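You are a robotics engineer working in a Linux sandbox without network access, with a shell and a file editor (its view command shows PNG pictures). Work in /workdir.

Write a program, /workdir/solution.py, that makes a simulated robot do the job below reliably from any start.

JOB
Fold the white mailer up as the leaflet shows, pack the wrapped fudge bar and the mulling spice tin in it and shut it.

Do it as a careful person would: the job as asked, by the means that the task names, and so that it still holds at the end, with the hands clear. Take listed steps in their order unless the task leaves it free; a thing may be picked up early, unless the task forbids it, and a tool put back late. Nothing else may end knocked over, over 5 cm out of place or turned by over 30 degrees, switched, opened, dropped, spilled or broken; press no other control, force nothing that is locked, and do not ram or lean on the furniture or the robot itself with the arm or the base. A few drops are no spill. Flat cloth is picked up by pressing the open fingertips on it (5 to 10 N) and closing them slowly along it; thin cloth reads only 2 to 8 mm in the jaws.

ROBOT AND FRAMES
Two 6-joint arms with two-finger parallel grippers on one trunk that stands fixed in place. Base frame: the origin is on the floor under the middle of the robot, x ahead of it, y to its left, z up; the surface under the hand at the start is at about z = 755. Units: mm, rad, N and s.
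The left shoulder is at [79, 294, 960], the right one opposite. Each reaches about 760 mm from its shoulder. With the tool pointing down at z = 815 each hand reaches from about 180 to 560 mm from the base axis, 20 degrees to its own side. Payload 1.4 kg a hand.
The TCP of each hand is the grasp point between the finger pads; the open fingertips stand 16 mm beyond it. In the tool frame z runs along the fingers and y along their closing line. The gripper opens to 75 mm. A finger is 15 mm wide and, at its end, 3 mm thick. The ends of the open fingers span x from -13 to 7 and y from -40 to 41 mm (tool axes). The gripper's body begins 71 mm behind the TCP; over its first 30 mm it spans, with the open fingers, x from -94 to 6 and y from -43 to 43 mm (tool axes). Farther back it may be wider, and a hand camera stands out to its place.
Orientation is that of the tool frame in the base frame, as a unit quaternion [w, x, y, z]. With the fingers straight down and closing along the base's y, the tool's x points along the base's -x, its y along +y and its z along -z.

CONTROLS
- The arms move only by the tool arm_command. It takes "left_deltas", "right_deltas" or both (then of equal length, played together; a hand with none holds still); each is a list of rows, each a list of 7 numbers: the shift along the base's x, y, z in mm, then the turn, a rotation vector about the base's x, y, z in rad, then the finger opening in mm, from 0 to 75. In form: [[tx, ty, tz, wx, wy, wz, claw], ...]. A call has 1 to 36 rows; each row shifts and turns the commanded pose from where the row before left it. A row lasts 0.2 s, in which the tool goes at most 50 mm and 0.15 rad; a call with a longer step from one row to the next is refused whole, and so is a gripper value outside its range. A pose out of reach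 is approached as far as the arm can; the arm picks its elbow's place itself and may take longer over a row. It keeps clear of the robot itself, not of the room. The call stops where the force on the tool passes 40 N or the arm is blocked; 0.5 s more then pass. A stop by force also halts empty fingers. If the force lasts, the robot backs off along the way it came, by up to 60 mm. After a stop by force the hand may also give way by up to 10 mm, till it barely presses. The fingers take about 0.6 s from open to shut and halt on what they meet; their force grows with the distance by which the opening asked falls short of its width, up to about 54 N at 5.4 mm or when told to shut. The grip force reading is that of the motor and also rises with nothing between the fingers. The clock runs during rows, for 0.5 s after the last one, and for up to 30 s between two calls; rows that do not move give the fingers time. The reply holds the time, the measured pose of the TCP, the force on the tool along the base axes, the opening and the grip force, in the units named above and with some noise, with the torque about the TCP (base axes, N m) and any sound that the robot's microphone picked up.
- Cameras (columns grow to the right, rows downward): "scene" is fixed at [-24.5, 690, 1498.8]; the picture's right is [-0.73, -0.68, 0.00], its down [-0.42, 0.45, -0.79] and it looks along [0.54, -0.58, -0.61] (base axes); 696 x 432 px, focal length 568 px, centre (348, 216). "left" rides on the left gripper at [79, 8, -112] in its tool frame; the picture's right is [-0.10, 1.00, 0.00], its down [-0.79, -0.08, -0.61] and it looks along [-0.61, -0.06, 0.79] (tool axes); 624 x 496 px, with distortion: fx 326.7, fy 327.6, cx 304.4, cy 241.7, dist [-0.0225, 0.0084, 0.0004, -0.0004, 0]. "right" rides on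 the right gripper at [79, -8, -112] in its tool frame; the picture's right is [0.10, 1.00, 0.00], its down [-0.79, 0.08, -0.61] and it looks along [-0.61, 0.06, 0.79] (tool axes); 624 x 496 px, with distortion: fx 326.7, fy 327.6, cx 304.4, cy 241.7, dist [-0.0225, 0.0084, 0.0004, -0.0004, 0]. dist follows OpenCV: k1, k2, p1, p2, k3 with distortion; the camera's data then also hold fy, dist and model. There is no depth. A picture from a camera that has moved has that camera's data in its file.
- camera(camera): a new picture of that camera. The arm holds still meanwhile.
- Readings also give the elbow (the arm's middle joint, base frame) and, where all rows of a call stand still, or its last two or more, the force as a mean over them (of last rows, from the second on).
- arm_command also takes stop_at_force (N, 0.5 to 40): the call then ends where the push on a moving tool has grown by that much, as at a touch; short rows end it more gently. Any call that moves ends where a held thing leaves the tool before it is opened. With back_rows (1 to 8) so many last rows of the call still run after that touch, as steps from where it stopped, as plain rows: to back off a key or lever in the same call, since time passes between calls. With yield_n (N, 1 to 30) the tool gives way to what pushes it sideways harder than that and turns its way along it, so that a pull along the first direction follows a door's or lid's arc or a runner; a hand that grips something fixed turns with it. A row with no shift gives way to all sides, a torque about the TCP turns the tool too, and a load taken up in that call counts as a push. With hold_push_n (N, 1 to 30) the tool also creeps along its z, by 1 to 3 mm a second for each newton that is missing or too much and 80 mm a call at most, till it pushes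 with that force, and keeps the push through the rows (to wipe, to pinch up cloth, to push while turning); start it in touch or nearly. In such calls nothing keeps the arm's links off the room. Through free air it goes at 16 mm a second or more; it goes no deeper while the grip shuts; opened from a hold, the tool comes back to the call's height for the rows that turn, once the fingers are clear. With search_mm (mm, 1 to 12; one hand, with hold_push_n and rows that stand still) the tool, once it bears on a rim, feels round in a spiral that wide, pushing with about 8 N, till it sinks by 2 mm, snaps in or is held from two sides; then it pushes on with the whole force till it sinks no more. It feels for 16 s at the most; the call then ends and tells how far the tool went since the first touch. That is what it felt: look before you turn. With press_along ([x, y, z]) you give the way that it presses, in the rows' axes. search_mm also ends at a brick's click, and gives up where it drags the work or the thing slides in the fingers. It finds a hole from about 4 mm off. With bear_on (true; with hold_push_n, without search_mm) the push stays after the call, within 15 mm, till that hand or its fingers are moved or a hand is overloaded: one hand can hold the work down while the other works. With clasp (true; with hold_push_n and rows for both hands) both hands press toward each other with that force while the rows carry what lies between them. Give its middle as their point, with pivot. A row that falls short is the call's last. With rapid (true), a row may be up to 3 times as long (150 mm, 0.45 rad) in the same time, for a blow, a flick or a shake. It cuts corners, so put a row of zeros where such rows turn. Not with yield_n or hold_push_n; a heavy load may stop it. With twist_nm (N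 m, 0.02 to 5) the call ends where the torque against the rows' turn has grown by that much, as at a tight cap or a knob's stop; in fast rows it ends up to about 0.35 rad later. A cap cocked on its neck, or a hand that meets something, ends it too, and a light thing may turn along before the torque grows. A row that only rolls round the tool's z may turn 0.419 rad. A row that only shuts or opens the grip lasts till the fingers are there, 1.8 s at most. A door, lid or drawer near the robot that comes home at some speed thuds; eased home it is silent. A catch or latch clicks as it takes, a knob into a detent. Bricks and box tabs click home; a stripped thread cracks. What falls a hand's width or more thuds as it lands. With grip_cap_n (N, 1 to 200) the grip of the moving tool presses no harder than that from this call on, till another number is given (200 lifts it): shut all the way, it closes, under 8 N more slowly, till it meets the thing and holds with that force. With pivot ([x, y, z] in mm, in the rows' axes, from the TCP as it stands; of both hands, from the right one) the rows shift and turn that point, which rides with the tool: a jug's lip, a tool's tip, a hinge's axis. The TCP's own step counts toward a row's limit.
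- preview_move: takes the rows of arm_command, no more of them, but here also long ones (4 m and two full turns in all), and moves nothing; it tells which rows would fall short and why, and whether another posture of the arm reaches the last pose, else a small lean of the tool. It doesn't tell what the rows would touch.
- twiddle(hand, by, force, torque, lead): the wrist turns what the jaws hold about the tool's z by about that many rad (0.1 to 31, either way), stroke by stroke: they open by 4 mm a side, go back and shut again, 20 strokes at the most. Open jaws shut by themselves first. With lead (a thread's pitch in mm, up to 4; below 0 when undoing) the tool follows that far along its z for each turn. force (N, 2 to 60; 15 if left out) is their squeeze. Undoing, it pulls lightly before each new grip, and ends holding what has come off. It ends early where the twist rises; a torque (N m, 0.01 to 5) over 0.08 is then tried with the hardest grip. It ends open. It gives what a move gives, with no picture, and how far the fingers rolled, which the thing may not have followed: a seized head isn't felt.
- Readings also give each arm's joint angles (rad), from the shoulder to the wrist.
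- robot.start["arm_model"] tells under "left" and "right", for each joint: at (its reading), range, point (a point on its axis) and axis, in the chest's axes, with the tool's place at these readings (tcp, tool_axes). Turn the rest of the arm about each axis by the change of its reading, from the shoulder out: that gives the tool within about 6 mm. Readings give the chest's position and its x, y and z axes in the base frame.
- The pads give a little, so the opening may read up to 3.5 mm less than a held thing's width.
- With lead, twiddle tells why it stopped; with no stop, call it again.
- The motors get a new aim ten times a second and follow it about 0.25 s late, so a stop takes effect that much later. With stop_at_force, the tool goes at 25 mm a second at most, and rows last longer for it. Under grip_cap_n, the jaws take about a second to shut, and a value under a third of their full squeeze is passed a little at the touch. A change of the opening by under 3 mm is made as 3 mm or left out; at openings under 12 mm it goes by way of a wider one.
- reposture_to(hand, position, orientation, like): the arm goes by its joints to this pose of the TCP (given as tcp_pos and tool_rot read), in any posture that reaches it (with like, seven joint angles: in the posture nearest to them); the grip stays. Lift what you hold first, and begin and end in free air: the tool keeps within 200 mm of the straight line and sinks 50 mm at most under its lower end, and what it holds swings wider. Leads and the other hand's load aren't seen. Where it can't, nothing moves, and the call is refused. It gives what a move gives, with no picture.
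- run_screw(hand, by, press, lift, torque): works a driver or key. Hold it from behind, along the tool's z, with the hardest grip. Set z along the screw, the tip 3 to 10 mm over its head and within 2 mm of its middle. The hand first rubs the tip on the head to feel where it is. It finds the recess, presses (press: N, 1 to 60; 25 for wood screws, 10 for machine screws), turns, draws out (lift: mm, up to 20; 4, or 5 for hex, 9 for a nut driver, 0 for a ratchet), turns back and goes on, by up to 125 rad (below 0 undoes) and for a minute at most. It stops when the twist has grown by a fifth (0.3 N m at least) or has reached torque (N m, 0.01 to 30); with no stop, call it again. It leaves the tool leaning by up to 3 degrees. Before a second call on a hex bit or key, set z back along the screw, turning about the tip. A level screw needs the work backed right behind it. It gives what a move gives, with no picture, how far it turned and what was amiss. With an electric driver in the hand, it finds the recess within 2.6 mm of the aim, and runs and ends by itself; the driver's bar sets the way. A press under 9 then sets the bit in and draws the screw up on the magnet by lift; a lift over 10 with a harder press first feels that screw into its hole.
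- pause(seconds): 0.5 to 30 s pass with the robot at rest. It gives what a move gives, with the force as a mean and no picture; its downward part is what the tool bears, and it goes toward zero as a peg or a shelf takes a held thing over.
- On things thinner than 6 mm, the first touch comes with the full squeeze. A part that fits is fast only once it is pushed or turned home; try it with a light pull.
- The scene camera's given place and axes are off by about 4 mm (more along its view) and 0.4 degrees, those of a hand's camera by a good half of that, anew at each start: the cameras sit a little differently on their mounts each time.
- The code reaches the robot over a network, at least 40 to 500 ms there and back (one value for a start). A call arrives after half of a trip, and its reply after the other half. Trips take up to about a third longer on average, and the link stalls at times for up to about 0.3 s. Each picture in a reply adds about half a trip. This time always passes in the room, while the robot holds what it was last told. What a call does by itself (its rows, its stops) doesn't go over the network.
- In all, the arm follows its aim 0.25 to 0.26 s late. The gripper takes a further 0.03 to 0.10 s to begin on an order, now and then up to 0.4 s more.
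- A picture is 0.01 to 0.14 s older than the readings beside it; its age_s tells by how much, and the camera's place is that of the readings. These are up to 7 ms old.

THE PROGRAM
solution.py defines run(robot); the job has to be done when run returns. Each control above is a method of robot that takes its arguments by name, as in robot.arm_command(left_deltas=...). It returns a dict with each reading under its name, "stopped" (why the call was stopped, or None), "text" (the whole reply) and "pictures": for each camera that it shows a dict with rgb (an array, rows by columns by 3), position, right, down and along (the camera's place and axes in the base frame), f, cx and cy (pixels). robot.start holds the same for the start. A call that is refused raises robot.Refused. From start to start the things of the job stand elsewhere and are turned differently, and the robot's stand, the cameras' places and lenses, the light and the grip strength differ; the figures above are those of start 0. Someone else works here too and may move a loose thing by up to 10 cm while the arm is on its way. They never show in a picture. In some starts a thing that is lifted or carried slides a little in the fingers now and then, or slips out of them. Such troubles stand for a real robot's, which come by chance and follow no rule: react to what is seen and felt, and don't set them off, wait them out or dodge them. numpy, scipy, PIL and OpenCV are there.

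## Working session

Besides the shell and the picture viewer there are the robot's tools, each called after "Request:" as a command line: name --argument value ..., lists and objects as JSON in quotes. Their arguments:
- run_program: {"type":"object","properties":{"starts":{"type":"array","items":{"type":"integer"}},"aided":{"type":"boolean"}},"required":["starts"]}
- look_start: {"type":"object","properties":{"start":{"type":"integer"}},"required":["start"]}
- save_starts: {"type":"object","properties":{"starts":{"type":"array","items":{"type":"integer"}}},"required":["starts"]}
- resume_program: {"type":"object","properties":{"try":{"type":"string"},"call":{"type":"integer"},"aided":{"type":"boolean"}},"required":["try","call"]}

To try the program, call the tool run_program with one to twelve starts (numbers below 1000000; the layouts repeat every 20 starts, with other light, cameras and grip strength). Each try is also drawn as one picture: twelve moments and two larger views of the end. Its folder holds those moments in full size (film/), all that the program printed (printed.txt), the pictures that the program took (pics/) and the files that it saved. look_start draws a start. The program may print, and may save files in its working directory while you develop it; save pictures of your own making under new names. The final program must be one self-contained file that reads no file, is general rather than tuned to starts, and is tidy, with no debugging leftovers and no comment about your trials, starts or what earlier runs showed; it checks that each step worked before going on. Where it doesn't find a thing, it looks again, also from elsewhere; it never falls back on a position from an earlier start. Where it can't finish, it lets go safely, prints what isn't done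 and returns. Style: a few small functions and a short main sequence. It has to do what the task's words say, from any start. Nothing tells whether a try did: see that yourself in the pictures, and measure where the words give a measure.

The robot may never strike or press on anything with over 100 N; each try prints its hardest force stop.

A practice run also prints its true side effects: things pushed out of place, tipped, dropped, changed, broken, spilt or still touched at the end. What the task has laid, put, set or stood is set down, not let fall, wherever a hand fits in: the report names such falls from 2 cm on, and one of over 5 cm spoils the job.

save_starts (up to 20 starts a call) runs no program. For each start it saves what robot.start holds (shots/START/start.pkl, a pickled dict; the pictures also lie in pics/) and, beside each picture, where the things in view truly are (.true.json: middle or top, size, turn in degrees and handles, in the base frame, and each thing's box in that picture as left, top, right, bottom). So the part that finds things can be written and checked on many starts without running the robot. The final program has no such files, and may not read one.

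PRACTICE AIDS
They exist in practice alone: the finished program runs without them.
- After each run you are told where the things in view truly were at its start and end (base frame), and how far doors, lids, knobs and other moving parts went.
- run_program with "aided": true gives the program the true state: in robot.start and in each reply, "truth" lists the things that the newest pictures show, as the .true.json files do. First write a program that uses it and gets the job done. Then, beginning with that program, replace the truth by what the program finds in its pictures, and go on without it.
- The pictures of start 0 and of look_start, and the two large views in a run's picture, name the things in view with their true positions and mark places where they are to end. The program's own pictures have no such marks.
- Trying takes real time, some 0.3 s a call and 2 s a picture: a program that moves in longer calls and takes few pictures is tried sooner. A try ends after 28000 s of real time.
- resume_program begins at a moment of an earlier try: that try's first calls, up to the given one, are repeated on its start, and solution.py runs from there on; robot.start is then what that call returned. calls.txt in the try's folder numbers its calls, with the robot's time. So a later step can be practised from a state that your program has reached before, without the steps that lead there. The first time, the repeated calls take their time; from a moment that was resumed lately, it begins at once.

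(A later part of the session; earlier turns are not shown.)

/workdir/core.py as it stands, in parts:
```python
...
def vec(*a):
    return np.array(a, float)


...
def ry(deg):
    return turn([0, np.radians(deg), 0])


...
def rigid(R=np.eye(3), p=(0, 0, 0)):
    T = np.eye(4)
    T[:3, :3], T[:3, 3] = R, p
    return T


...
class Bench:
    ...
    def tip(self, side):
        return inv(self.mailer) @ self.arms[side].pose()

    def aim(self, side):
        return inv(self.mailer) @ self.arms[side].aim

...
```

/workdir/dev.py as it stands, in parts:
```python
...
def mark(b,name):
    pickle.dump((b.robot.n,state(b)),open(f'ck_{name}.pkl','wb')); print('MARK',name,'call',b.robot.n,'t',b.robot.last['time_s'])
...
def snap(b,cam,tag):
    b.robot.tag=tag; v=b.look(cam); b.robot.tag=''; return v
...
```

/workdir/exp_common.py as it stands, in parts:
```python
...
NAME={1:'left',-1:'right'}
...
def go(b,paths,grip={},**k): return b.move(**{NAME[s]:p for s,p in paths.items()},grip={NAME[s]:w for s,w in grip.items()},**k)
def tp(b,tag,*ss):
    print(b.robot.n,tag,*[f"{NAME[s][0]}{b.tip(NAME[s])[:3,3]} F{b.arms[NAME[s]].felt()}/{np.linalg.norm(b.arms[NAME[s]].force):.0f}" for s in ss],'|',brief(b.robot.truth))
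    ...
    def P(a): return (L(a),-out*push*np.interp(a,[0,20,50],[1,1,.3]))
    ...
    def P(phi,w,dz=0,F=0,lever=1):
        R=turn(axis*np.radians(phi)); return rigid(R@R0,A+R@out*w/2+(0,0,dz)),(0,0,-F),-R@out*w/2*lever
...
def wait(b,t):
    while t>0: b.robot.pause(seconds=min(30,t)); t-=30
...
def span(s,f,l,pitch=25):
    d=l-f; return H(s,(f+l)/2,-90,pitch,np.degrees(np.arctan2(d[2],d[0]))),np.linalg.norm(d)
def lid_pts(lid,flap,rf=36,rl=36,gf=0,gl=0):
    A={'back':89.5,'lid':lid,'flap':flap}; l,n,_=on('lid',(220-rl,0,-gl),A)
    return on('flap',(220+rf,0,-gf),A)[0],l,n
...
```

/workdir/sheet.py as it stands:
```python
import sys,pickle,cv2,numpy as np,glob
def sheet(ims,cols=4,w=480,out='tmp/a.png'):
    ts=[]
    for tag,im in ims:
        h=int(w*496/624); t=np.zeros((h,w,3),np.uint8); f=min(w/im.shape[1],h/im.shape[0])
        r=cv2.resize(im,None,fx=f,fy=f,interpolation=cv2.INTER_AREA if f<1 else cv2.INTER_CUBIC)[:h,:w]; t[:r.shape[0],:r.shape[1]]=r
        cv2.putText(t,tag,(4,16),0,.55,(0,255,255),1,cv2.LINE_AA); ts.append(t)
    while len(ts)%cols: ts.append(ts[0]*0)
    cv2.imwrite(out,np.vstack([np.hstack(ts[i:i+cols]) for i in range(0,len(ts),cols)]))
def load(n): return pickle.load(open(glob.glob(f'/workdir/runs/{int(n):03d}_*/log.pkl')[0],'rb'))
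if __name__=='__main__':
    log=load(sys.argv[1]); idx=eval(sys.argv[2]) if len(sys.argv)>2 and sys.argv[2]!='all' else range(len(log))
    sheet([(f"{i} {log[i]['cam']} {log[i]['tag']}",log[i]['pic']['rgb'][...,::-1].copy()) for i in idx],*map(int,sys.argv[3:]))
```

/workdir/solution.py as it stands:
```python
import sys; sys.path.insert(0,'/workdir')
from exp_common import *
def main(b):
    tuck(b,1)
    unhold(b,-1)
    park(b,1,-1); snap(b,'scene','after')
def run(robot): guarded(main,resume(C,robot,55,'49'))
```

```bash
cd /workdir && sed -n 222,284p exp_common.py; cat last.sh; cat plan.py; cat runs/056*/out.txt
```

```text
def front_grip(s,a,y=45): return panel_poses({'front':a})['front']@rigid(ry(-90),(-54-38,s*y,1.5))@H(s,(0,0,0),-90,35)
def hold_front(b,s,force=8):
    T=front_grip(s,b.angles['front']); go(b,{s:[T@rigid(p=(0,0,-70)),T]},{s:34}); go(b,{s:[T]*2},{s:0},grip_cap_n=200)
    T=front_grip(s,92); go(b,{s:[T,(T,(0,0,-force))]}); tp(b,'front held',s)
def tilt(s,a): return rigid(p=(0,s*88,0))@rigid(rx(-s*a))@rigid(p=(0,-s*88,0))
def side_pt(s,u,x=0):
    """u: total turn of the inner wall, 0..270"""
    outer=min(90,u*np.interp(u,[0,120],[.8,.75])); rest=u-outer
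    A={f'{NAME[s]} outer':outer,f'{NAME[s]} top':rest/2,f'{NAME[s]} inner':rest/2}
    r=np.interp(u,[0,60,120,180,270],[48,48,45,42,40])
    p,n,_=on(f'{NAME[s]} inner',(x,s*(155.6+r),-np.interp(u,[0,180,240],[2.5,2,0])),A); p[2]=max(p[2],6)
    w=float(np.interp(u,[140,175,200,235,270],[0,58,58,44,12]))
    T=H(s,(0,0,0),0,np.interp(u,[10,70],[0,30]),np.interp(u,[20,100,180],[-52,-38,0]))
    return rigid(T[:3,:3],p)@rigid(p=(0,s*w/2,0)),n*np.interp(u,[0,30,120,200,270],[0,.8,1.5,2.5,0]),w,A
def roll_side(b,s):
    h=NAME[s]; G=front_grip(-s,92)
    go(b,{s:[H(s,(0,255,70),0,0,-52),H(s,(0,245,10),0,0,-52)]},{s:0}); b.settle(h)
    go(b,{-s:[G,tilt(-s,9)@G]},step=6)
    go(b,{s:[H(s,(0,203,8),0,0,-52),side_pt(s,15)[0]]},step=10); go(b,{-s:[G,(G,(0,0,-8))]},step=6); tp(b,'under',s,-s)
    P=[side_pt(s,x) for x in np.linspace(15,240,24)[1:]]
    go(b,{s:[p[:2] for p in P]},{s:[p[2] for p in P]},step=10); tp(b,f'240 {b.aim(h)[:3,3]}',s)
def ear2(b,s,end,a,rest=0,gap=0,A=None):
    e={'front':-1,'back':1}[end]; name=f'{NAME[s]} {end} ear'; d=np.interp(a,[0,45],[43,34])
    p,n,u=on(name,(e*(54+26),s*(85.3+d),-gap),{**(A or b.angles),name:a})
    roll=np.interp(a,[10,60],[24,18]) if e>0 else -5
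    off=np.interp(a,[0,60,110,160],[14 if e>0 else 8,2,0,-2.5])*e,s*np.interp(a,[0,60,120,160],[0,5,5,1]),0
    return rigid(H(s,(0,0,0),-90,np.interp(a,[0,60],[46,43]),roll)[:3,:3],p+off),n*np.clip(1.4*(a-rest),0,25+.25*a)/d,0
def flatten_wing(b,s):
    r=b.angles[f'{NAME[s]} wing']; T=wing_pose(b,s,r,r=172)
    go(b,{s:[T@rigid(p=(0,0,-60)),T]},{s:40}); go(b,{s:[T]*2},{s:0},grip_cap_n=20)
    A={**b.angles,'back':88,'lid':0}
    go(b,{s:[wing_pose(b,s,-14,A,r=172)]},step=8); wait(b,3); tp(b,f'twisted {b.aim(NAME[s])[:3,3]}',s)
    T=wing_pose(b,s,0,A,r=172); go(b,{s:[T,T,T,T@rigid(p=(0,0,-60))]},{s:[0,40]},grip_cap_n=200); tp(b,'flat',s)
def ear_grip(s,back,ear):
    P=panel_poses({'back':back,f'{NAME[s]} back ear':ear})[f'{NAME[s]} back ear']; Z=panel_poses({'back':90,f'{NAME[s]} back ear':90})[f'{NAME[s]} back ear']
    return P@inv(Z)@H(s,(22,85.3,36),0,37)
def nudge_back(b,s):
    r,e=b.angles['back'],b.angles[f'{NAME[s]} back ear']; T=ear_grip(s,r,e)
    go(b,{s:[T@rigid(p=(0,0,-70)),T]},{s:34}); go(b,{s:[T]*2},{s:0},grip_cap_n=20); tp(b,'ear gripped',s)
    T=ear_grip(s,94,90); go(b,{s:[ear_grip(s,(r+94)/2,90),(T,(0,0,-2))]},step=6); tp(b,f'nudged {T[:3,3]}',s)
    go(b,{s:[T]*4+[T@rigid(p=(0,0,-70))]},{s:34},grip_cap_n=200); tp(b,'left it',s)
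def seat(b,s):
    h=NAME[s]
    def T(z,y=85.3): return H(s,(0,y,z),0,30)
    go(b,{s:[T(36,83),T(36,84.5),T(35)]},{s:[30,22,15]})
    go(b,{s:[T(35)]*3},{s:0},grip_cap_n=4); tp(b,f'squeezed {b.arms[h].width}',s)
    go(b,{s:[(T(22),(0,0,-8))]},step=2); tp(b,'dragged',s)
    go(b,{s:[T(24)]*4+[T(100)]},{s:[0,30]},grip_cap_n=200); tp(b,'off',s)
def leave_front(b,s):
    T=front_grip(s,91); go(b,{s:[T]*5+[T@rigid(p=(0,0,-70)),H(s,(-40,190,120),-90,22)]},{s:[0,30]})
def flap_pose(s,a,lid=0,pitch=68):
    return panel_poses({'back':90,'lid':lid,'flap':a})['flap']@rigid(ry(90),(252,s*52,1.5))@H(s,(0,0,0),-90,pitch)
def wing_pt(s,a,rest=0,gap=0):
    name=f'{NAME[s]} wing'; lid=np.interp(a-rest,[0,25,50,90],[0,8,10,0]); A={'back':89,'lid':lid,name:a}
    p,n,u=on(name,(115+52,s*(77.3+39),-gap-np.interp(a,[40,90],[4,0])),A)
    w=np.interp(a,[35,65],[0,1])*(58+np.interp(a,[120,150],[8,0])-p[0])
    return rigid(H(s,(0,0,0),-90,70,np.interp(a,[20,70],[-8,0]))[:3,:3],p)@rigid(p=(0,s*w/2,0)),n*np.interp(a-rest,[0,30,110,140],[0,2,2.5,0]),w,A
def ridge(lid,flap,rf=36,rl=36,s=1,pitch=30):
    A={'back':89,'lid':lid,'flap':flap}; f=on('flap',(220+rf,0,0),A)[0]; l=on('lid',(220-rl,0,0),A)[0]; d=l-f
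    return H(s,(f+l)/2,-90,pitch,np.degrees(np.arctan2(d[2],d[0]))),np.linalg.norm(d),A
def seat(b,s):
    h=NAME[s]
    def T(z,y=85.3): return H(s,(0,y,z),0,30)
#!/bin/bash
d=$(ls -d /workdir/runs/* | tail -1); echo $d; date +%T; if [ -n "$S" ]; then sed -E "s/ (LBE|LFE|RBE|RFE|LI|LO|LT|RI|RO|RT)=[-0-9]+//g" $d/out.txt; else cat $d/out.txt; fi | cut -c1-${W:-230}
n=$(basename $d | cut -c1-3); [ -f $d/log.pkl ] && python3 /workdir/sheet.py $((10#$n)) "${1:-all}" ${2:-4} ${3:-400}
"""Offline clearance and reach checks (development only)."""
import sys; sys.path.insert(0,'/workdir')
import pickle, numpy as np, core as C
from core import *
from scipy.spatial import ConvexHull
np.set_printoptions(precision=1,suppress=True,linewidth=200)
def cyl(x,r,z0,z1): return np.array([(x+r*np.cos(a),r*np.sin(a),z) for a in np.arange(12)*np.pi/6 for z in(z0,z1)])
def box(c,s,R=np.eye(3)): return np.array([(x,y,z) for x in(-1,1) for y in(-1,1) for z in(-1,1)])*np.array(s)/2@R.T+c
def parts(side,T,w):
    tool=T@rigid(p=-TIP); d={}
    for s in(1,-1):
        d[f'tip{s:+d}']=FINGER_PARTS[0]*(1,s,1)+(0,s*w/2,0); d[f'fin{s:+d}']=FINGER_PARTS[1]*(1,s,1)+(0,s*w/2,0)
    d['body']=box((-44,0,-86),(100,86,30)); d['motor']=cyl(-44,36,-100,-200)
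    d['cam']=apply(MOUNT[side],box((8,0,-10),(46,46,28))); d['bracket']=box((30,0,-125),(90,30,20))
    return {k:apply(tool,v) for k,v in d.items()}
def fill(outline,sp=4):
    o=np.array(outline,float); g=np.stack(np.meshgrid(*[np.arange(a,b,sp) for a,b in zip(o.min(0),o.max(0))]),-1).reshape(-1,2)
    e=along_lines(np.vstack([o,o[:1]]),2)[0]; P=np.vstack([g[inside(outline,g)],e,o]); return np.c_[P,np.full(len(P),1.5)]
CLOUD={n:fill(p[3]) for n,p in PANELS.items()}
def dist(hull,P):
    eq=ConvexHull(hull).equations; return (P@eq[:,:3].T+eq[:,3]).max(1).min()
def surf(h):
    H=ConvexHull(h); w=np.array([(a,b,6-a-b) for a in range(7) for b in range(7-a)])/6
    return np.einsum('kj,sjd->skd',w,h[H.simplices]).reshape(-1,3)
def clear(side,T,w,angles,other=None,lim=12,mx=370):
    pp=panel_poses(angles); out=[]; ps=parts(side,T,w)
    for n in PANELS:
        P=apply(pp[n],CLOUD[n])
        if P[:,2].max()<4: continue
        d,k=min((dist(h,P)-1.5,k) for k,h in ps.items())
        if d<lim: out.append(f'{k}/{n}:{d:.0f}')
    z,k=min((h[:,2].min(),k) for k,h in ps.items() if k[:3]!='tip')
    if z<lim: out.append(f'{k}/table:{z:.0f}')
    plat=box((160-mx-200,0,80),(400,890,46)); d,k=min((dist(plat,surf(h)),k) for k,h in ps.items())
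    if d<40: out.append(f'{k}/robot:{d:.0f}')
    if other is not None:
        po=parts(*other); d,k,j=min((dist(h,surf(g)),k,j) for k,h in ps.items() for j,g in po.items())
        if d<60: out.append(f'{k}/other {j}:{d:.0f}')
    return ' '.join(out)
START=pickle.load(open('/workdir/shots/1/start.pkl','rb')); ARMS={s:Arm(s,START) for s in SIDES}
def ik(side,Ts,at=(370,0)):
    a=ARMS[side]; q=np.array([-a.sign*.6,.4,1.6,1.,1.57,-a.sign*.3]); out=[]; cur=a.chain(q)[0]
    for T in Ts:
        g=rigid(p=(*at,TABLE))@T@rigid(p=-TIP); lim=a.limits; miss=0
        try:
            for f in(.25,.5,.75,1): q=a.solve(blend(cur,g,f),q)
            cur=g
        except Stuck: miss=99
        m=np.minimum(q-lim[:,0],lim[:,1]-q)
        out.append(f"q{np.degrees(q).round().astype(int)}"+(f' LIMIT J{m.argmin()+1} {np.degrees(m.min()):.0f}' if m.min()<.12 else '')+(f' MISS {miss:.0f}' if miss>1 else ''))
    return out
372 90 e[-1.3  0.1 -0.5] [ 1.1  0.  -1.7] w56.9/57 0.8 l[-20.4  -0.1 108.7] F[ 1.1  0.2 -1.7]/3 | M381,-9,0 y0 t0 back=91 flap=92 front=91 LI=99 LO=90 LT=80 LW=92 lid=46 RO=90 RT=80 RW=93
373 104 e[-1.7 -1.8 -0.2] [ 2.   0.  -2.4] w51.0/50 0.4 l[-16.1   1.8 105.4] F[ 2.  -0.2 -2.6]/4 | M381,-9,0 y0 t0 back=91 flap=104 front=91 LI=99 LO=90 LT=80 LW=92 lid=47 RO=90 RT=81 RW=93
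374 116 e[ 1.5 -2.6  1.5] [ 2.2  0.  -3. ] w44.2/44 0.7 l[-15.6   2.6 101.9] F[ 2.5 -0.1 -3. ]/2 | M381,-9,0 y0 t0 back=91 flap=113 front=91 LI=99 LO=90 LT=80 LW=92 lid=48 RO=90 RT=81 RW=93
375 116 e[-2.5 -2.4 -1.7] [ 2.7  0.  -2.4] w44.2/44 0.9 l[-14.3   2.4 100.2] F[ 2.9 -0.4 -3.1]/3 | M381,-9,0 y0 t0 back=91 flap=117 front=91 LI=99 LO=90 LT=80 LW=92 lid=48 RO=90 RT=81 RW=93
378 59 e[-2.7 -2.1 -3.4] [ 2.6  0.  -2.5] w44.2/44 0.0 l[-18.3   2.1  91.7] F[ 3.3 -0.4 -3.7]/3 | M381,-9,0 y0 t0 back=91 flap=118 front=91 LI=99 LT=80 LW=92 lid=54 RFE=90 RI=99 RO=90 RT=81 RW=93
379 65 e[-2.5 -1.9  0.8] [ 2.2  0.  -3.1] w44.1/44 1.3 l[-20.9   1.9  79.3] F[ 0.9  0.3 -1.9]/3 | M381,-9,0 y0 t0 back=91 flap=120 front=91 LI=99 LT=80 LW=92 lid=62 RFE=90 RI=99 RO=90 RT=81 RW=93
381 opened e[-22.6   0.3 -18.7] [-0.7  0.  -1.9] w67.5/66 7.0 l[-18.1  -0.3 106.1] F[-2.4 -3.1 -7.9]/9 | M381,-9,0 y0 t0 back=91 flap=97 front=90 LFE=90 LI=99 LT=80 LW=92 lid=36 RI=99 RO=90 RT=81 RW=93
  STOP 382 stopped in row 4 (left hand): the held thing left the tool; the commanded pose is now the measured one
383 shut e[-7.6  0.3 -1.5] [ 0.1  0.  -6. ] w66.1/66 0.0 l[-39.9  -0.3  64.9] F[-1.1  0.2 -5.7]/10 | M375,-7,0 y-2 t0 back=91 flap=60 front=91 LFE=90 LI=99 LT=80 LW=92 lid=85 RI=99 RO=90 RT=81 RW=93
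388 off l[-51.9   1.2 110.2] F[0.9 1.  1. ]/2 | M370,-7,0 y-3 t0 back=91 flap=60 front=91 LI=99 LO=90 LT=80 LW=92 lid=53 RO=90 RT=81 RW=93
MARK end call 391 t 749.2
```

```bash
cd /workdir && cat >> exp_common.py <<'EOF'
def tuck(b,s,rf=31,rl=36):
    h=NAME[s]; r=b.angles['flap']; extra=np.zeros(3)
    def run(P,tag,fb=True):
        go(b,{s:[(T,F+extra) for T,w,F in P]},{s:[w for T,w,F in P]},step=6); e=(b.aim(h)-b.tip(h))[:3,3]
        tp(b,f'{tag} e{e} {P[-1][2]+extra} w{b.arms[h].width}/{P[-1][1]:.0f} {b.robot.last[h+"_finger_force"]}',s)
        extra[:]=extra+e*(.2,0,.3)*fb
    def push(lid,F,w,slope):
        _,l,n=lid_pts(lid,0,rl=rl); return *span(s,l-ry(-slope)@vec(w,0,0),l),F*n
    def pinch(lid,flap,gf=0):
        f,l,n=lid_pts(lid,flap,gf=gf,rf=rf,rl=rl); Nf=3.8*(flap-r)/rf; Nl=max(.2,(110-Nf*(rf+105*np.cos(np.radians(flap))))/(105-rl))
        return *span(s,f,l),Nl*n+Nf*ry(-flap)@n
    run([pinch(47,r,14),pinch(47,r,9),pinch(47,r,4),pinch(47,r+10),pinch(47,90)],'90')
    run([pinch(47,97),pinch(47,104)],'104')
    run([pinch(47,110),pinch(47,116)],'116')
    run([pinch(49,116),pinch(51,116)],'116')
    run([pinch(55,116),pinch(59,116)],'59')
    run([pinch(63,116),pinch(68,116)],'68'); snap(b,h,'68'); mark(b,'68'); extra[0]=0
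    f,l,_=lid_pts(68,116,rf=rf,rl=rl); w=np.linalg.norm(l-f); print(w,f,l)
    run([push(70,3,w,26),push(72,3,w+3.1,18),push(74,3,w+6.2,11)],'eased',False); snap(b,h,'eased')
    run([push(77,3,w+9.3,5),push(80,3,w+12.4,0),push(85,4,w+15.5,-2),push(91,6,w+18.6,-4)],'shut'); wait(b,5); snap(b,h,'shut')
    T=b.aim(h); go(b,{s:[T,rigid(p=(0,0,50))@T]}); wait(b,10); snap(b,h,'off'); tp(b,'off',s)
EOF
```

```text
(no output)
```

Request:
resume_program --try "055_start1" --call 371 --aided true

```text
start 1: the program ran to its end; ended at 748 s after 18 calls; force stops 0; side effects: none; picture: runs/057_start1/film.png
truly, at the start (base frame, mm): white mailer middle [325.0, 80.0, 756.0], turned -90.0 degrees; wrapped fudge bar middle [493.0, 380.0, 764.0], turned 13.0 degrees; white mailer inside top [329.0, 80.0, 758.0], turned -90.0 degrees; mulling spice tin middle [490.0, -304.0, 764.0], turned -168.0 degrees; white mailer left inner wall middle [325.0, 266.0, 756.0], turned to 0.0 degrees (shut 90.0, open 0.0); white mailer left wall top middle [325.0, 233.0, 756.0], turned to 0.0 degrees (shut 90.0, open 0.0); white mailer right inner wall middle [325.0, -106.0, 756.0], turned to 0.0 degrees (shut 90.0, open 0.0); white mailer left front ear middle [242.0, 189.0, 756.0], turned to -0.0 degrees (shut 90.0, open 0.0); white mailer left outer wall middle [325.0, 199.0, 756.0], turned to -0.0 degrees (shut 90.0, open 0.0); white mailer right wall top middle [325.0, -73.0, 756.0], turned to 0.0 degrees (shut 90.0, open 0.0); white mailer left back ear middle [408.0, 189.0, 756.0], turned to 0.0 degrees (shut 90.0, open 0.0); white mailer right outer wall middle [325.0, -39.0, 756.0], turned to -0.0 degrees (shut 90.0, open 0.0)
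truly, at the end (base frame, mm): white mailer middle [381.0, -7.0, 756.0], turned -90.0 degrees; white mailer left wall top middle [380.0, 78.0, 818.0], turned to 80.0 degrees (shut 90.0, open 0.0); white mailer right wall top middle [381.0, -92.0, 818.0], turned to 80.6 degrees (shut 90.0, open 0.0); white mailer left outer wall middle [380.0, 81.0, 787.0], turned to 89.6 degrees (shut 90.0, open 0.0); white mailer left inner wall middle [380.0, 74.0, 789.0], turned to 99.2 degrees (shut 90.0, open 0.0); white mailer right outer wall middle [381.0, -96.0, 787.0], turned to 89.6 degrees (shut 90.0, open 0.0); white mailer right inner wall middle [381.0, -89.0, 789.0], turned to 98.6 degrees (shut 90.0, open 0.0); white mailer lid middle [381.0, -7.0, 815.0], turned to 91.2 degrees (shut 90.0, open 0.0); white mailer tuck flap middle [329.0, -8.0, 786.0], turned to 88.4 degrees (shut 90.0, open 0.0); white mailer front wall middle [326.0, -8.0, 787.0], turned to 89.3 degrees (shut 90.0, open 0.0); white mailer back wall middle [434.0, -7.0, 787.0], turned to 91.1 degrees (shut 90.0, open 0.0); leaflet middle [731.0, 310.0, 888.0], turned -90.0 degrees
truly, parts that move: white mailer left inner wall turns from 90 (shut) to 0 (open) degrees: 0 at the start, 0 to 99.2 on the way, 99.2 at the end; white mailer left wall top turns from 90 (shut) to 0 (open) degrees: 0 at the start, 0 to 80.2 on the way, 80 at the end; white mailer right inner wall turns from 90 (shut) to 0 (open) degrees: 0 at the start, 0 to 98.7 on the way, 98.6 at the end; white mailer left front ear turns from 90 (shut) to 0 (open) degrees: -0 at the start, -0 to -0 on the way, -0 at the end; white mailer left outer wall turns from 90 (shut) to 0 (open) degrees: -0 at the start, -0 to 89.6 on the way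, 89.6 at the end; white mailer right wall top turns from 90 (shut) to 0 (open) degrees: 0 at the start, 0 to 80.6 on the way, 80.6 at the end; white mailer left back ear turns from 90 (shut) to 0 (open) degrees: 0 at the start, 0 to 0 on the way, 0 at the end; white mailer right outer wall turns from 90 (shut) to 0 (open) degrees: -0 at the start, -0 to 90 on the way, 89.6 at the end
```

```bash
cd /workdir && S=1 ./last.sh all 3 500
```

```text
/workdir/runs/057_start1
23:24:19
372 90 e[-2.8 -1.  -1. ] [ 1.5  0.  -2.1] w49.8/50 0.1 l[-16.5   1.  113.2] F[ 1.2 -0.1 -2.4]/4 | M381,-9,0 y0 t0 back=91 flap=92 front=91 LW=92 lid=46 RW=93
373 104 e[-0.2 -1.7  1.7] [ 2.3  0.  -3.3] w44.1/44 0.7 l[-16.2   1.7 108.1] F[ 2.4 -0.  -2.9]/4 | M381,-9,0 y0 t0 back=91 flap=102 front=91 LW=92 lid=49 RW=93
374 116 e[ 1.  -1.9  1. ] [ 2.9  0.  -3.6] w38.7/38 0.7 l[-14.5   1.9 107.4] F[ 3.3  0.  -3.6]/4 | M381,-9,0 y0 t0 back=91 flap=112 front=91 LW=92 lid=49 RW=93
375 116 e[-2.  -2.3 -1.2] [ 3.4  0.  -3. ] w38.7/38 1.0 l[-14.5   2.3 104.7] F[ 3.8 -0.5 -3.7]/3 | M381,-9,0 y0 t0 back=91 flap=115 front=91 LW=92 lid=50 RW=93
376 59 e[-3.7 -1.9 -2.8] [ 3.4  0.  -2.8] w38.7/38 1.1 l[-17.8   1.9  96. ] F[ 3.6 -0.3 -3.6]/3 | M381,-9,0 y0 t0 back=91 flap=118 front=91 LW=92 lid=55 RW=93
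377 68 e[-7.5 -1.9 -6.1] [ 3.1  0.  -3. ] w38.5/38 2.2 l[-17.9   1.9  87.1] F[ 2.8 -0.4 -4. ]/4 | M381,-9,0 y0 t0 back=91 flap=125 front=91 LW=92 lid=59 RW=93
MARK 68 call 378 t 719.8
38.28427710997638 [-42.1   0.   71.6] [-8.6  0.  90.3]
379 eased e[ 9.6 -5.1 12.5] [-0.9  0.  -5.4] w44.2/44 0.6 l[-42.7   5.1  66.8] F[-1.2  1.1 -1.1]/3 | M380,-9,0 y1 t0 back=91 flap=96 front=90 LW=92 lid=84 RW=93
381 shut e[ 4.5 -5.3  3.7] [ 0.1  0.  -8.5] w56.4/57 0.0 l[-47.3   5.3  61.7] F[-0.2 -0.2 -7.6]/10 | M380,-9,0 y1 t0 back=91 flap=88 front=89 LW=92 lid=91 RW=93
386 off l[-45.1   0.3 116.1] F[ 0.3  0.4 -0.3]/2 | M380,-9,0 y1 t0 back=91 flap=88 front=89 lid=91 RW=93
MARK end call 389 t 747.4
```

View /workdir/tmp/a.png

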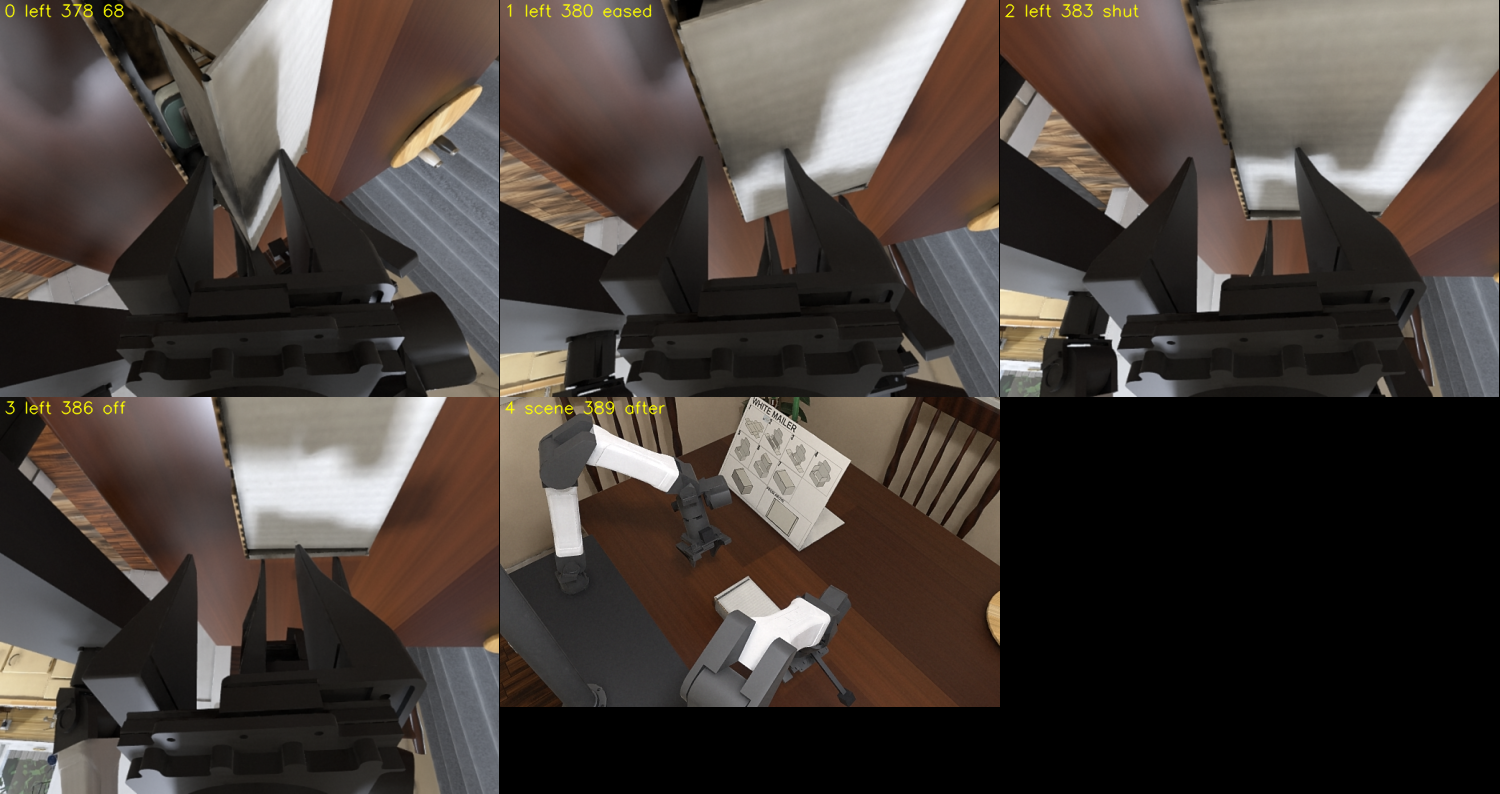

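```bash
cd /workdir && for n in 023 027 032 037 038 042 043 045 046 048 050 053 055; do echo "=== $n"; sed '1,2d' runs/${n}_*/solution.py | cut -c1-260; done
```

```text
=== 023
def main(b):
    snap(b,'scene','0'); sync(b)
    drag(b,rigid(p=(310,10,TABLE))@inv(b.gauge) if 0 else rigid(p=(-15,-70,0))@b.mailer)
    go(b,{1:[H(1,(0,200,130),-30)],-1:[H(-1,(-20,250,130),-30)]}); snap(b,'scene','placed'); sync(b); tp(b,'placed'); mark(b,'placed')
    pinch_peel(b,1,(-54,45),(-1,0),62,-90,0,45)
    go(b,{1:[hand((20,100,110),-90)]})
    pinch_peel(b,1,(54,108),(1,0),60,-90,0,45,gap=4)
    snap(b,'scene','end')
def run(robot): guarded(main,resume(C,robot,15,'cal'))
=== 027
def main(b):
    s=1;h='left'
    go(b,{1:[hand((120,110,110),0,15)]}); snap(b,'left','0'); sync(b)
    pinch_peel(b,1,(176,77.3),(0,1),53.7,0,20,(20,38),back=12,cap=12,press=22)
    go(b,{1:[H(s,(176,160,60),0,0,-20)]}); hold_side(b,-1); snap(b,'scene','hold'); sync(b); mark(b,'wing')
    R=-52; r=112
    def U(a,y=80,rest=0,rad=0,under=2):
        t=np.radians(a); T=H(s,(54+r*np.cos(t)+under*np.sin(t),y,r*np.sin(t)-under*np.cos(t)+4),0,0,R)
        f=max(0,4.5*min(a-rest,.3*a+12)+70*np.cos(t))/r; rad=rad*f
        return T,vec(-f*np.sin(t)-rad*np.cos(t),-s*1.5*max(0,1-a/80),f*np.cos(t)-rad*np.sin(t))
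    go(b,{s:[H(s,(170,160,30),0,0,R),H(s,(170,142,9),0,0,R)]},{s:0}); b.settle(h)
    go(b,{s:[H(s,(170,130,5),0,0,R),(H(s,(168,84,5),0,0,R),(0,-s*2,0))]},step=6); tp(b,'in',s); snap(b,h,'in')
    for a in(10,25,40,55,70,85,100,115,130,142):
        r=np.interp(a,[10,55,85],[112,105,95])
        go(b,{s:[U(a-5,np.interp(a,[10,70],[80,70]),rad=.4*(a>60)),U(a,np.interp(a,[10,70],[80,70]),rad=.4*(a>60))]},step=8); tp(b,f'{a}',s)
        if a in(55,100,142): snap(b,'scene',f'{a}')
    go(b,{s:[U(a,70,85) for a in(125,110,95,80,70)]+[U(65,170,85)[0]]},step=12); tp(b,'off',s); snap(b,'scene','off')
def run(robot): guarded(main,resume(C,robot,23,'placed'))
=== 032
def main(b):
    s=1; R=-52
    unhold(b,-1); hold(b,-1,H(-1,(-10,30,3),-80,35),15)
    go(b,{s:[H(s,(170,160,30),0,0,R),H(s,(170,142,9),0,0,R)]},{s:0}); b.settle('left')
    go(b,{s:[H(s,(170,130,5),0,0,R),(H(s,(168,84,5),0,0,R),(0,-s*2,0))]},step=6); tp(b,'in',s)
    go(b,{s:[behind(a) for a in range(5,97,7)]},step=8); tp(b,'up',s)
    go(b,{s:[behind(a,50,y=76) for a in(85,75,65,55,45)]+[behind(33,50,y=76)[0]]},step=12); tp(b,'down',s)
    unhold(b,-1,90); go(b,{-1:[H(-1,(0,195,90),-90,38)]})
    T=H(-1,(5,192,3),-90,38); go(b,{-1:[rigid(p=(0,0,7))@T]},{-1:75}); go(b,{-1:[T,(T,(0,0,-22))]},step=5); tp(b,'held',-1); mark(b,'half')
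    rest=42; last=35
    for a in(65,90,115,130,143):
        go(b,{s:[back_pt(x,rest) for x in np.linspace(last,a,4)]},step=8); last=a; tp(b,f'back {a} {back_pt(a,rest)[0][:3,3]}',s)
    bear(b,s); tp(b,'bear',s); snap(b,'scene','over')
    go(b,{s:[back_pt(x,85) for x in(130,115,100,85)]+[back_pt(68,85)[0]]},step=10); tp(b,'off',s)
    go(b,{s:[back_pt(68,85,170)[0]]}); tp(b,'out',s); b.robot.pause(seconds=10); tp(b,'wait',s)
    unhold(b,-1); snap(b,'scene','end'); tp(b,'end')
def run(robot): guarded(main,resume(C,robot,27,'wing'))
=== 037
def main(b):
    s=1
    go(b,{s:[behind(33,50,y=180)[0],H(1,(60,220,110),-45,15,-25)]}); unhold(b,-1); park(b,1,-1); sync(b)
    drag2(b,rigid(p=(425,5,TABLE))); park(b,1,-1)
    go(b,{1:[hand((-80,70,80),-90,10)]}); snap(b,'left','x'); sync(b)
    pp(b,1,(-54,50),(-1,0),62,-90,10,press=18,back=6); mark(b,'peeled')
    r=b.angles['front']
    go(b,{1:[front_pt(r,r,gap=12,dz=60)[0]]},{1:0})
    hold_wide(b,-1,-10,160)
    go(b,{1:[front_pt(r,r,gap=12)[0]]}); b.settle('left'); last=r
    for a in(45,70,100,120,135):
        go(b,{1:[front_pt(x,r) for x in np.linspace(last,a,4)]},step=6); last=a; tp(b,f'front {a} {front_pt(a,r)[0][:3,3]}',1)
    T,f=front_pt(150,r); go(b,{1:[(T,vec(3,0,-12))]}); tp(b,'hard',1); wait(b,10); tp(b,'dwelt',1)
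    go(b,{1:[front_pt(x,85) for x in(135,120,100)]+[front_pt(85,85,gap=5)[0],front_pt(75,85,gap=10,dz=60)[0]]},step=10); tp(b,'off',1)
    unhold(b,-1,60); sync(b); mark(b,'front'); r=b.angles['back']
    hold_wide(b,-1,5,192)
    go(b,{1:[H(1,(-50,150,120),-90,22),H(1,(60,220,110),-45,15,-25),back_pt(r-12,r,180)[0],back_pt(r-12,r,76)[0]]})
    go(b,{s:[back_pt(x,r,gain=.7) for x in np.linspace(r-8,132,12)]},step=12); tp(b,'top',s)
    T,f=back_pt(155,r); go(b,{1:[(T,vec(-3,0,-12))]}); tp(b,'hard',1); wait(b,10); tp(b,'dwelt',1)
    go(b,{s:[back_pt(x,85,gain=.7) for x in(135,120,110,100,85)]+[back_pt(68,85)[0]]},step=10); tp(b,'off',s)
    go(b,{s:[back_pt(68,85,190)[0],H(1,(40,230,110),-45,15,-25)]}); unhold(b,-1); park(b,1,-1)
    snap(b,'left','end'); snap(b,'right','end'); snap(b,'scene','end'); tp(b,'end'); sync(b)
def run(robot): guarded(main,resume(C,robot,32,'half'))
=== 038
def main(b):
    s=1; r=b.angles['back']
    hold_wide(b,-1,5,192)
    E=lambda y: H(1,(122,y,22),0,0,-52)
    go(b,{1:[H(1,(-50,150,120),-90,22),H(1,(60,200,100),-45,15,-25),E(172),E(78)]})
    go(b,{s:[back_pt(x,r,gain=.75) for x in np.linspace(r-3,132,12)]},step=12); tp(b,'top',s)
    T,f=back_pt(152,r); go(b,{1:[(T,vec(-3,0,-12))]}); tp(b,'hard',1); wait(b,10); tp(b,'dwelt',1)
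    go(b,{s:[back_pt(x,85,gain=.7) for x in(135,120,110,100,85)]+[back_pt(68,85)[0]]},step=10); tp(b,'off',s)
    go(b,{s:[back_pt(68,85,190)[0],H(1,(40,230,110),-45,15,-25)]}); overview(b,1); mark(b,'walls')
    for s in(1,-1):
        if s<0: unhold(b,-1); hold_wide(b,1,0,165)
        for end in('back','front'): fold_ear(b,s,end)
        overview(b,s); park(b,s)
    unhold(b,1); snap(b,'scene','end'); overview(b,1)
def run(robot): guarded(main,resume(C,robot,37,'front'))
=== 042
def main(b):
    unhold(b,-1,90); sync(b); b.angles.update(front=88,back=85,lid=-3)
    for s in(1,-1):
        hold_base(b,-s); tp(b,'held',-s)
        if s>0: sync(b); flatten_wing(b,1)
        overview(b,s); go(b,{s:[H(s,(0,200,90),-90,35)]},{s:0})
        for end in('back','front'): fold_ear2(b,s,end,156)
        overview(b,s); go(b,{s:[H(s,(-30,190,120),-90,22)]},{s:20})
        if s<0: go(b,{1:[(b.aim('left'),(0,0,-10))]*3},{1:20}); nudge_back(b,-1); go(b,{s:[H(s,(-30,190,120),-90,22)]},{s:20})
        leave_base(b,-s)
    overview(b,1); mark(b,'ears')
    hold_front(b,-1); overview(b,1); mark(b,'gripped')
    roll_side(b,1); overview(b,1)
def run(robot): guarded(main,resume(C,robot,38,'walls'))
=== 043
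def main(b):
    b.arms['right'].restart(); b.settle('right')
    leave_base(b,1)
    overview(b,1); mark(b,'ears')
    hold_front(b,-1); overview(b,1); nudge_back(b,1); overview(b,1); mark(b,'gripped')
    roll_side(b,1); overview(b,1)
def run(robot): guarded(main,resume(C,robot,42,'end'))
=== 045
def main(b):
    s=1; h='left'
    roll_side(b,1); mark(b,'u240')
    def T(z,y=85.3,roll=0,x=0): return H(s,(x,y,z),0,30,roll)
    def log(t): tp(b,f'{t} w{b.arms[h].width} {b.robot.last[h+"_finger_force"]}',s)
    go(b,{s:[T(36,83),T(36,84.5),T(34)]},{s:[30,22,16]}); log('16')
    go(b,{s:[T(30),T(26)]},{s:12},step=2); log('12')
    go(b,{s:[T(26)]*3},{s:0},grip_cap_n=3); log('cap3')
    go(b,{s:[(T(20),(0,0,-6))]},step=2); log('down6')
    go(b,{s:[T(26)]*3},{s:0},grip_cap_n=10); log('cap10')
    go(b,{s:[(T(20),(0,0,-18))]},step=2); log('down18'); snap(b,h,'down')
    go(b,{s:[b.aim(h)]}); go(b,{s:[b.aim(h)]*3},{s:0},grip_cap_n=50); log('cap50')
    go(b,{s:[b.aim(h)]*3},{s:14},grip_cap_n=200); log('14')
    go(b,{s:[b.aim(h)]*3},{s:24}); log('24'); snap(b,h,'open')
def run(robot): guarded(main,resume(C,robot,43,'gripped'))
=== 046
def main(b):
    go(b,{1:[H(1,(0,85,110),0,30),H(1,(-30,190,120),-90,22)]})
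    leave_front(b,-1)
    overview(b,1)
    go(b,{1:[H(1,(-54,130,120),-90,35)]})
    hold_front(b,1)
    go(b,{-1:[H(-1,(0,255,110),0,0,-52)]})
    roll_side(b,-1); mark(b,'u240')
    seat(b,-1)
    go(b,{-1:[H(-1,(-30,190,120),-90,22)]})
    leave_front(b,1)
    overview(b,-1); snap(b,'scene','done')
def run(robot): guarded(main,resume(C,robot,45,'end'))
=== 048
def main(b):
    seat(b,-1)
    go(b,{-1:[H(-1,(-30,190,120),-90,22)]})
    leave_front(b,1)
    overview(b,-1); 
    go(b,{-1:[H(-1,(60,280,110),0,0)],1:[H(1,(130,350,110),0,0)]},{1:75,-1:75}); snap(b,'left','fudge'); snap(b,'right','tin')
def run(robot): guarded(main,resume(C,robot,46,'u240'))
=== 050
def main(b):
    go(b,{1:[H(1,(30,260,130),-30,0)]}); snap(b,'left','x'); sync(b)
    pack(b,1); mark(b,'fudge')
    snap(b,'right','x'); sync(b)
    pack(b,-1)
    overview(b,1)
def run(robot): guarded(main,resume(C,robot,48,'end'))
=== 053
def main(b):
    sync(b); b.angles['flap']=-11
    go(b,{s:[H(s,(20,230,140),-90,55)] for s in(1,-1)})
    fold_flap(b,1); mark(b,'flap')
    for s in(1,-1):
        go(b,{-s:[H(-s,(-54,190,130),-90,47)],s:[H(s,(20,210,120),-90,55)]}); snap(b,NAME[-s],'pre'); sync(b); hold_front(b,-s,centre=True); snap(b,NAME[s],'pre'); sync(b); fold_wing(b,s); leave_front(b,-s)
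    overview(b,1); snap(b,'scene','after')
def run(robot): guarded(main,resume(C,robot,50,'end'))
=== 055
def main(b):
    snap(b,'left','x'); sync(b)
    hold_rim(b,-1); mark(b,'rim')
    close_lid(b,1)
    unhold(b,-1)
    park(b,1,-1); snap(b,'scene','after')
def run(robot): guarded(main,resume(C,robot,53,'end'))
```

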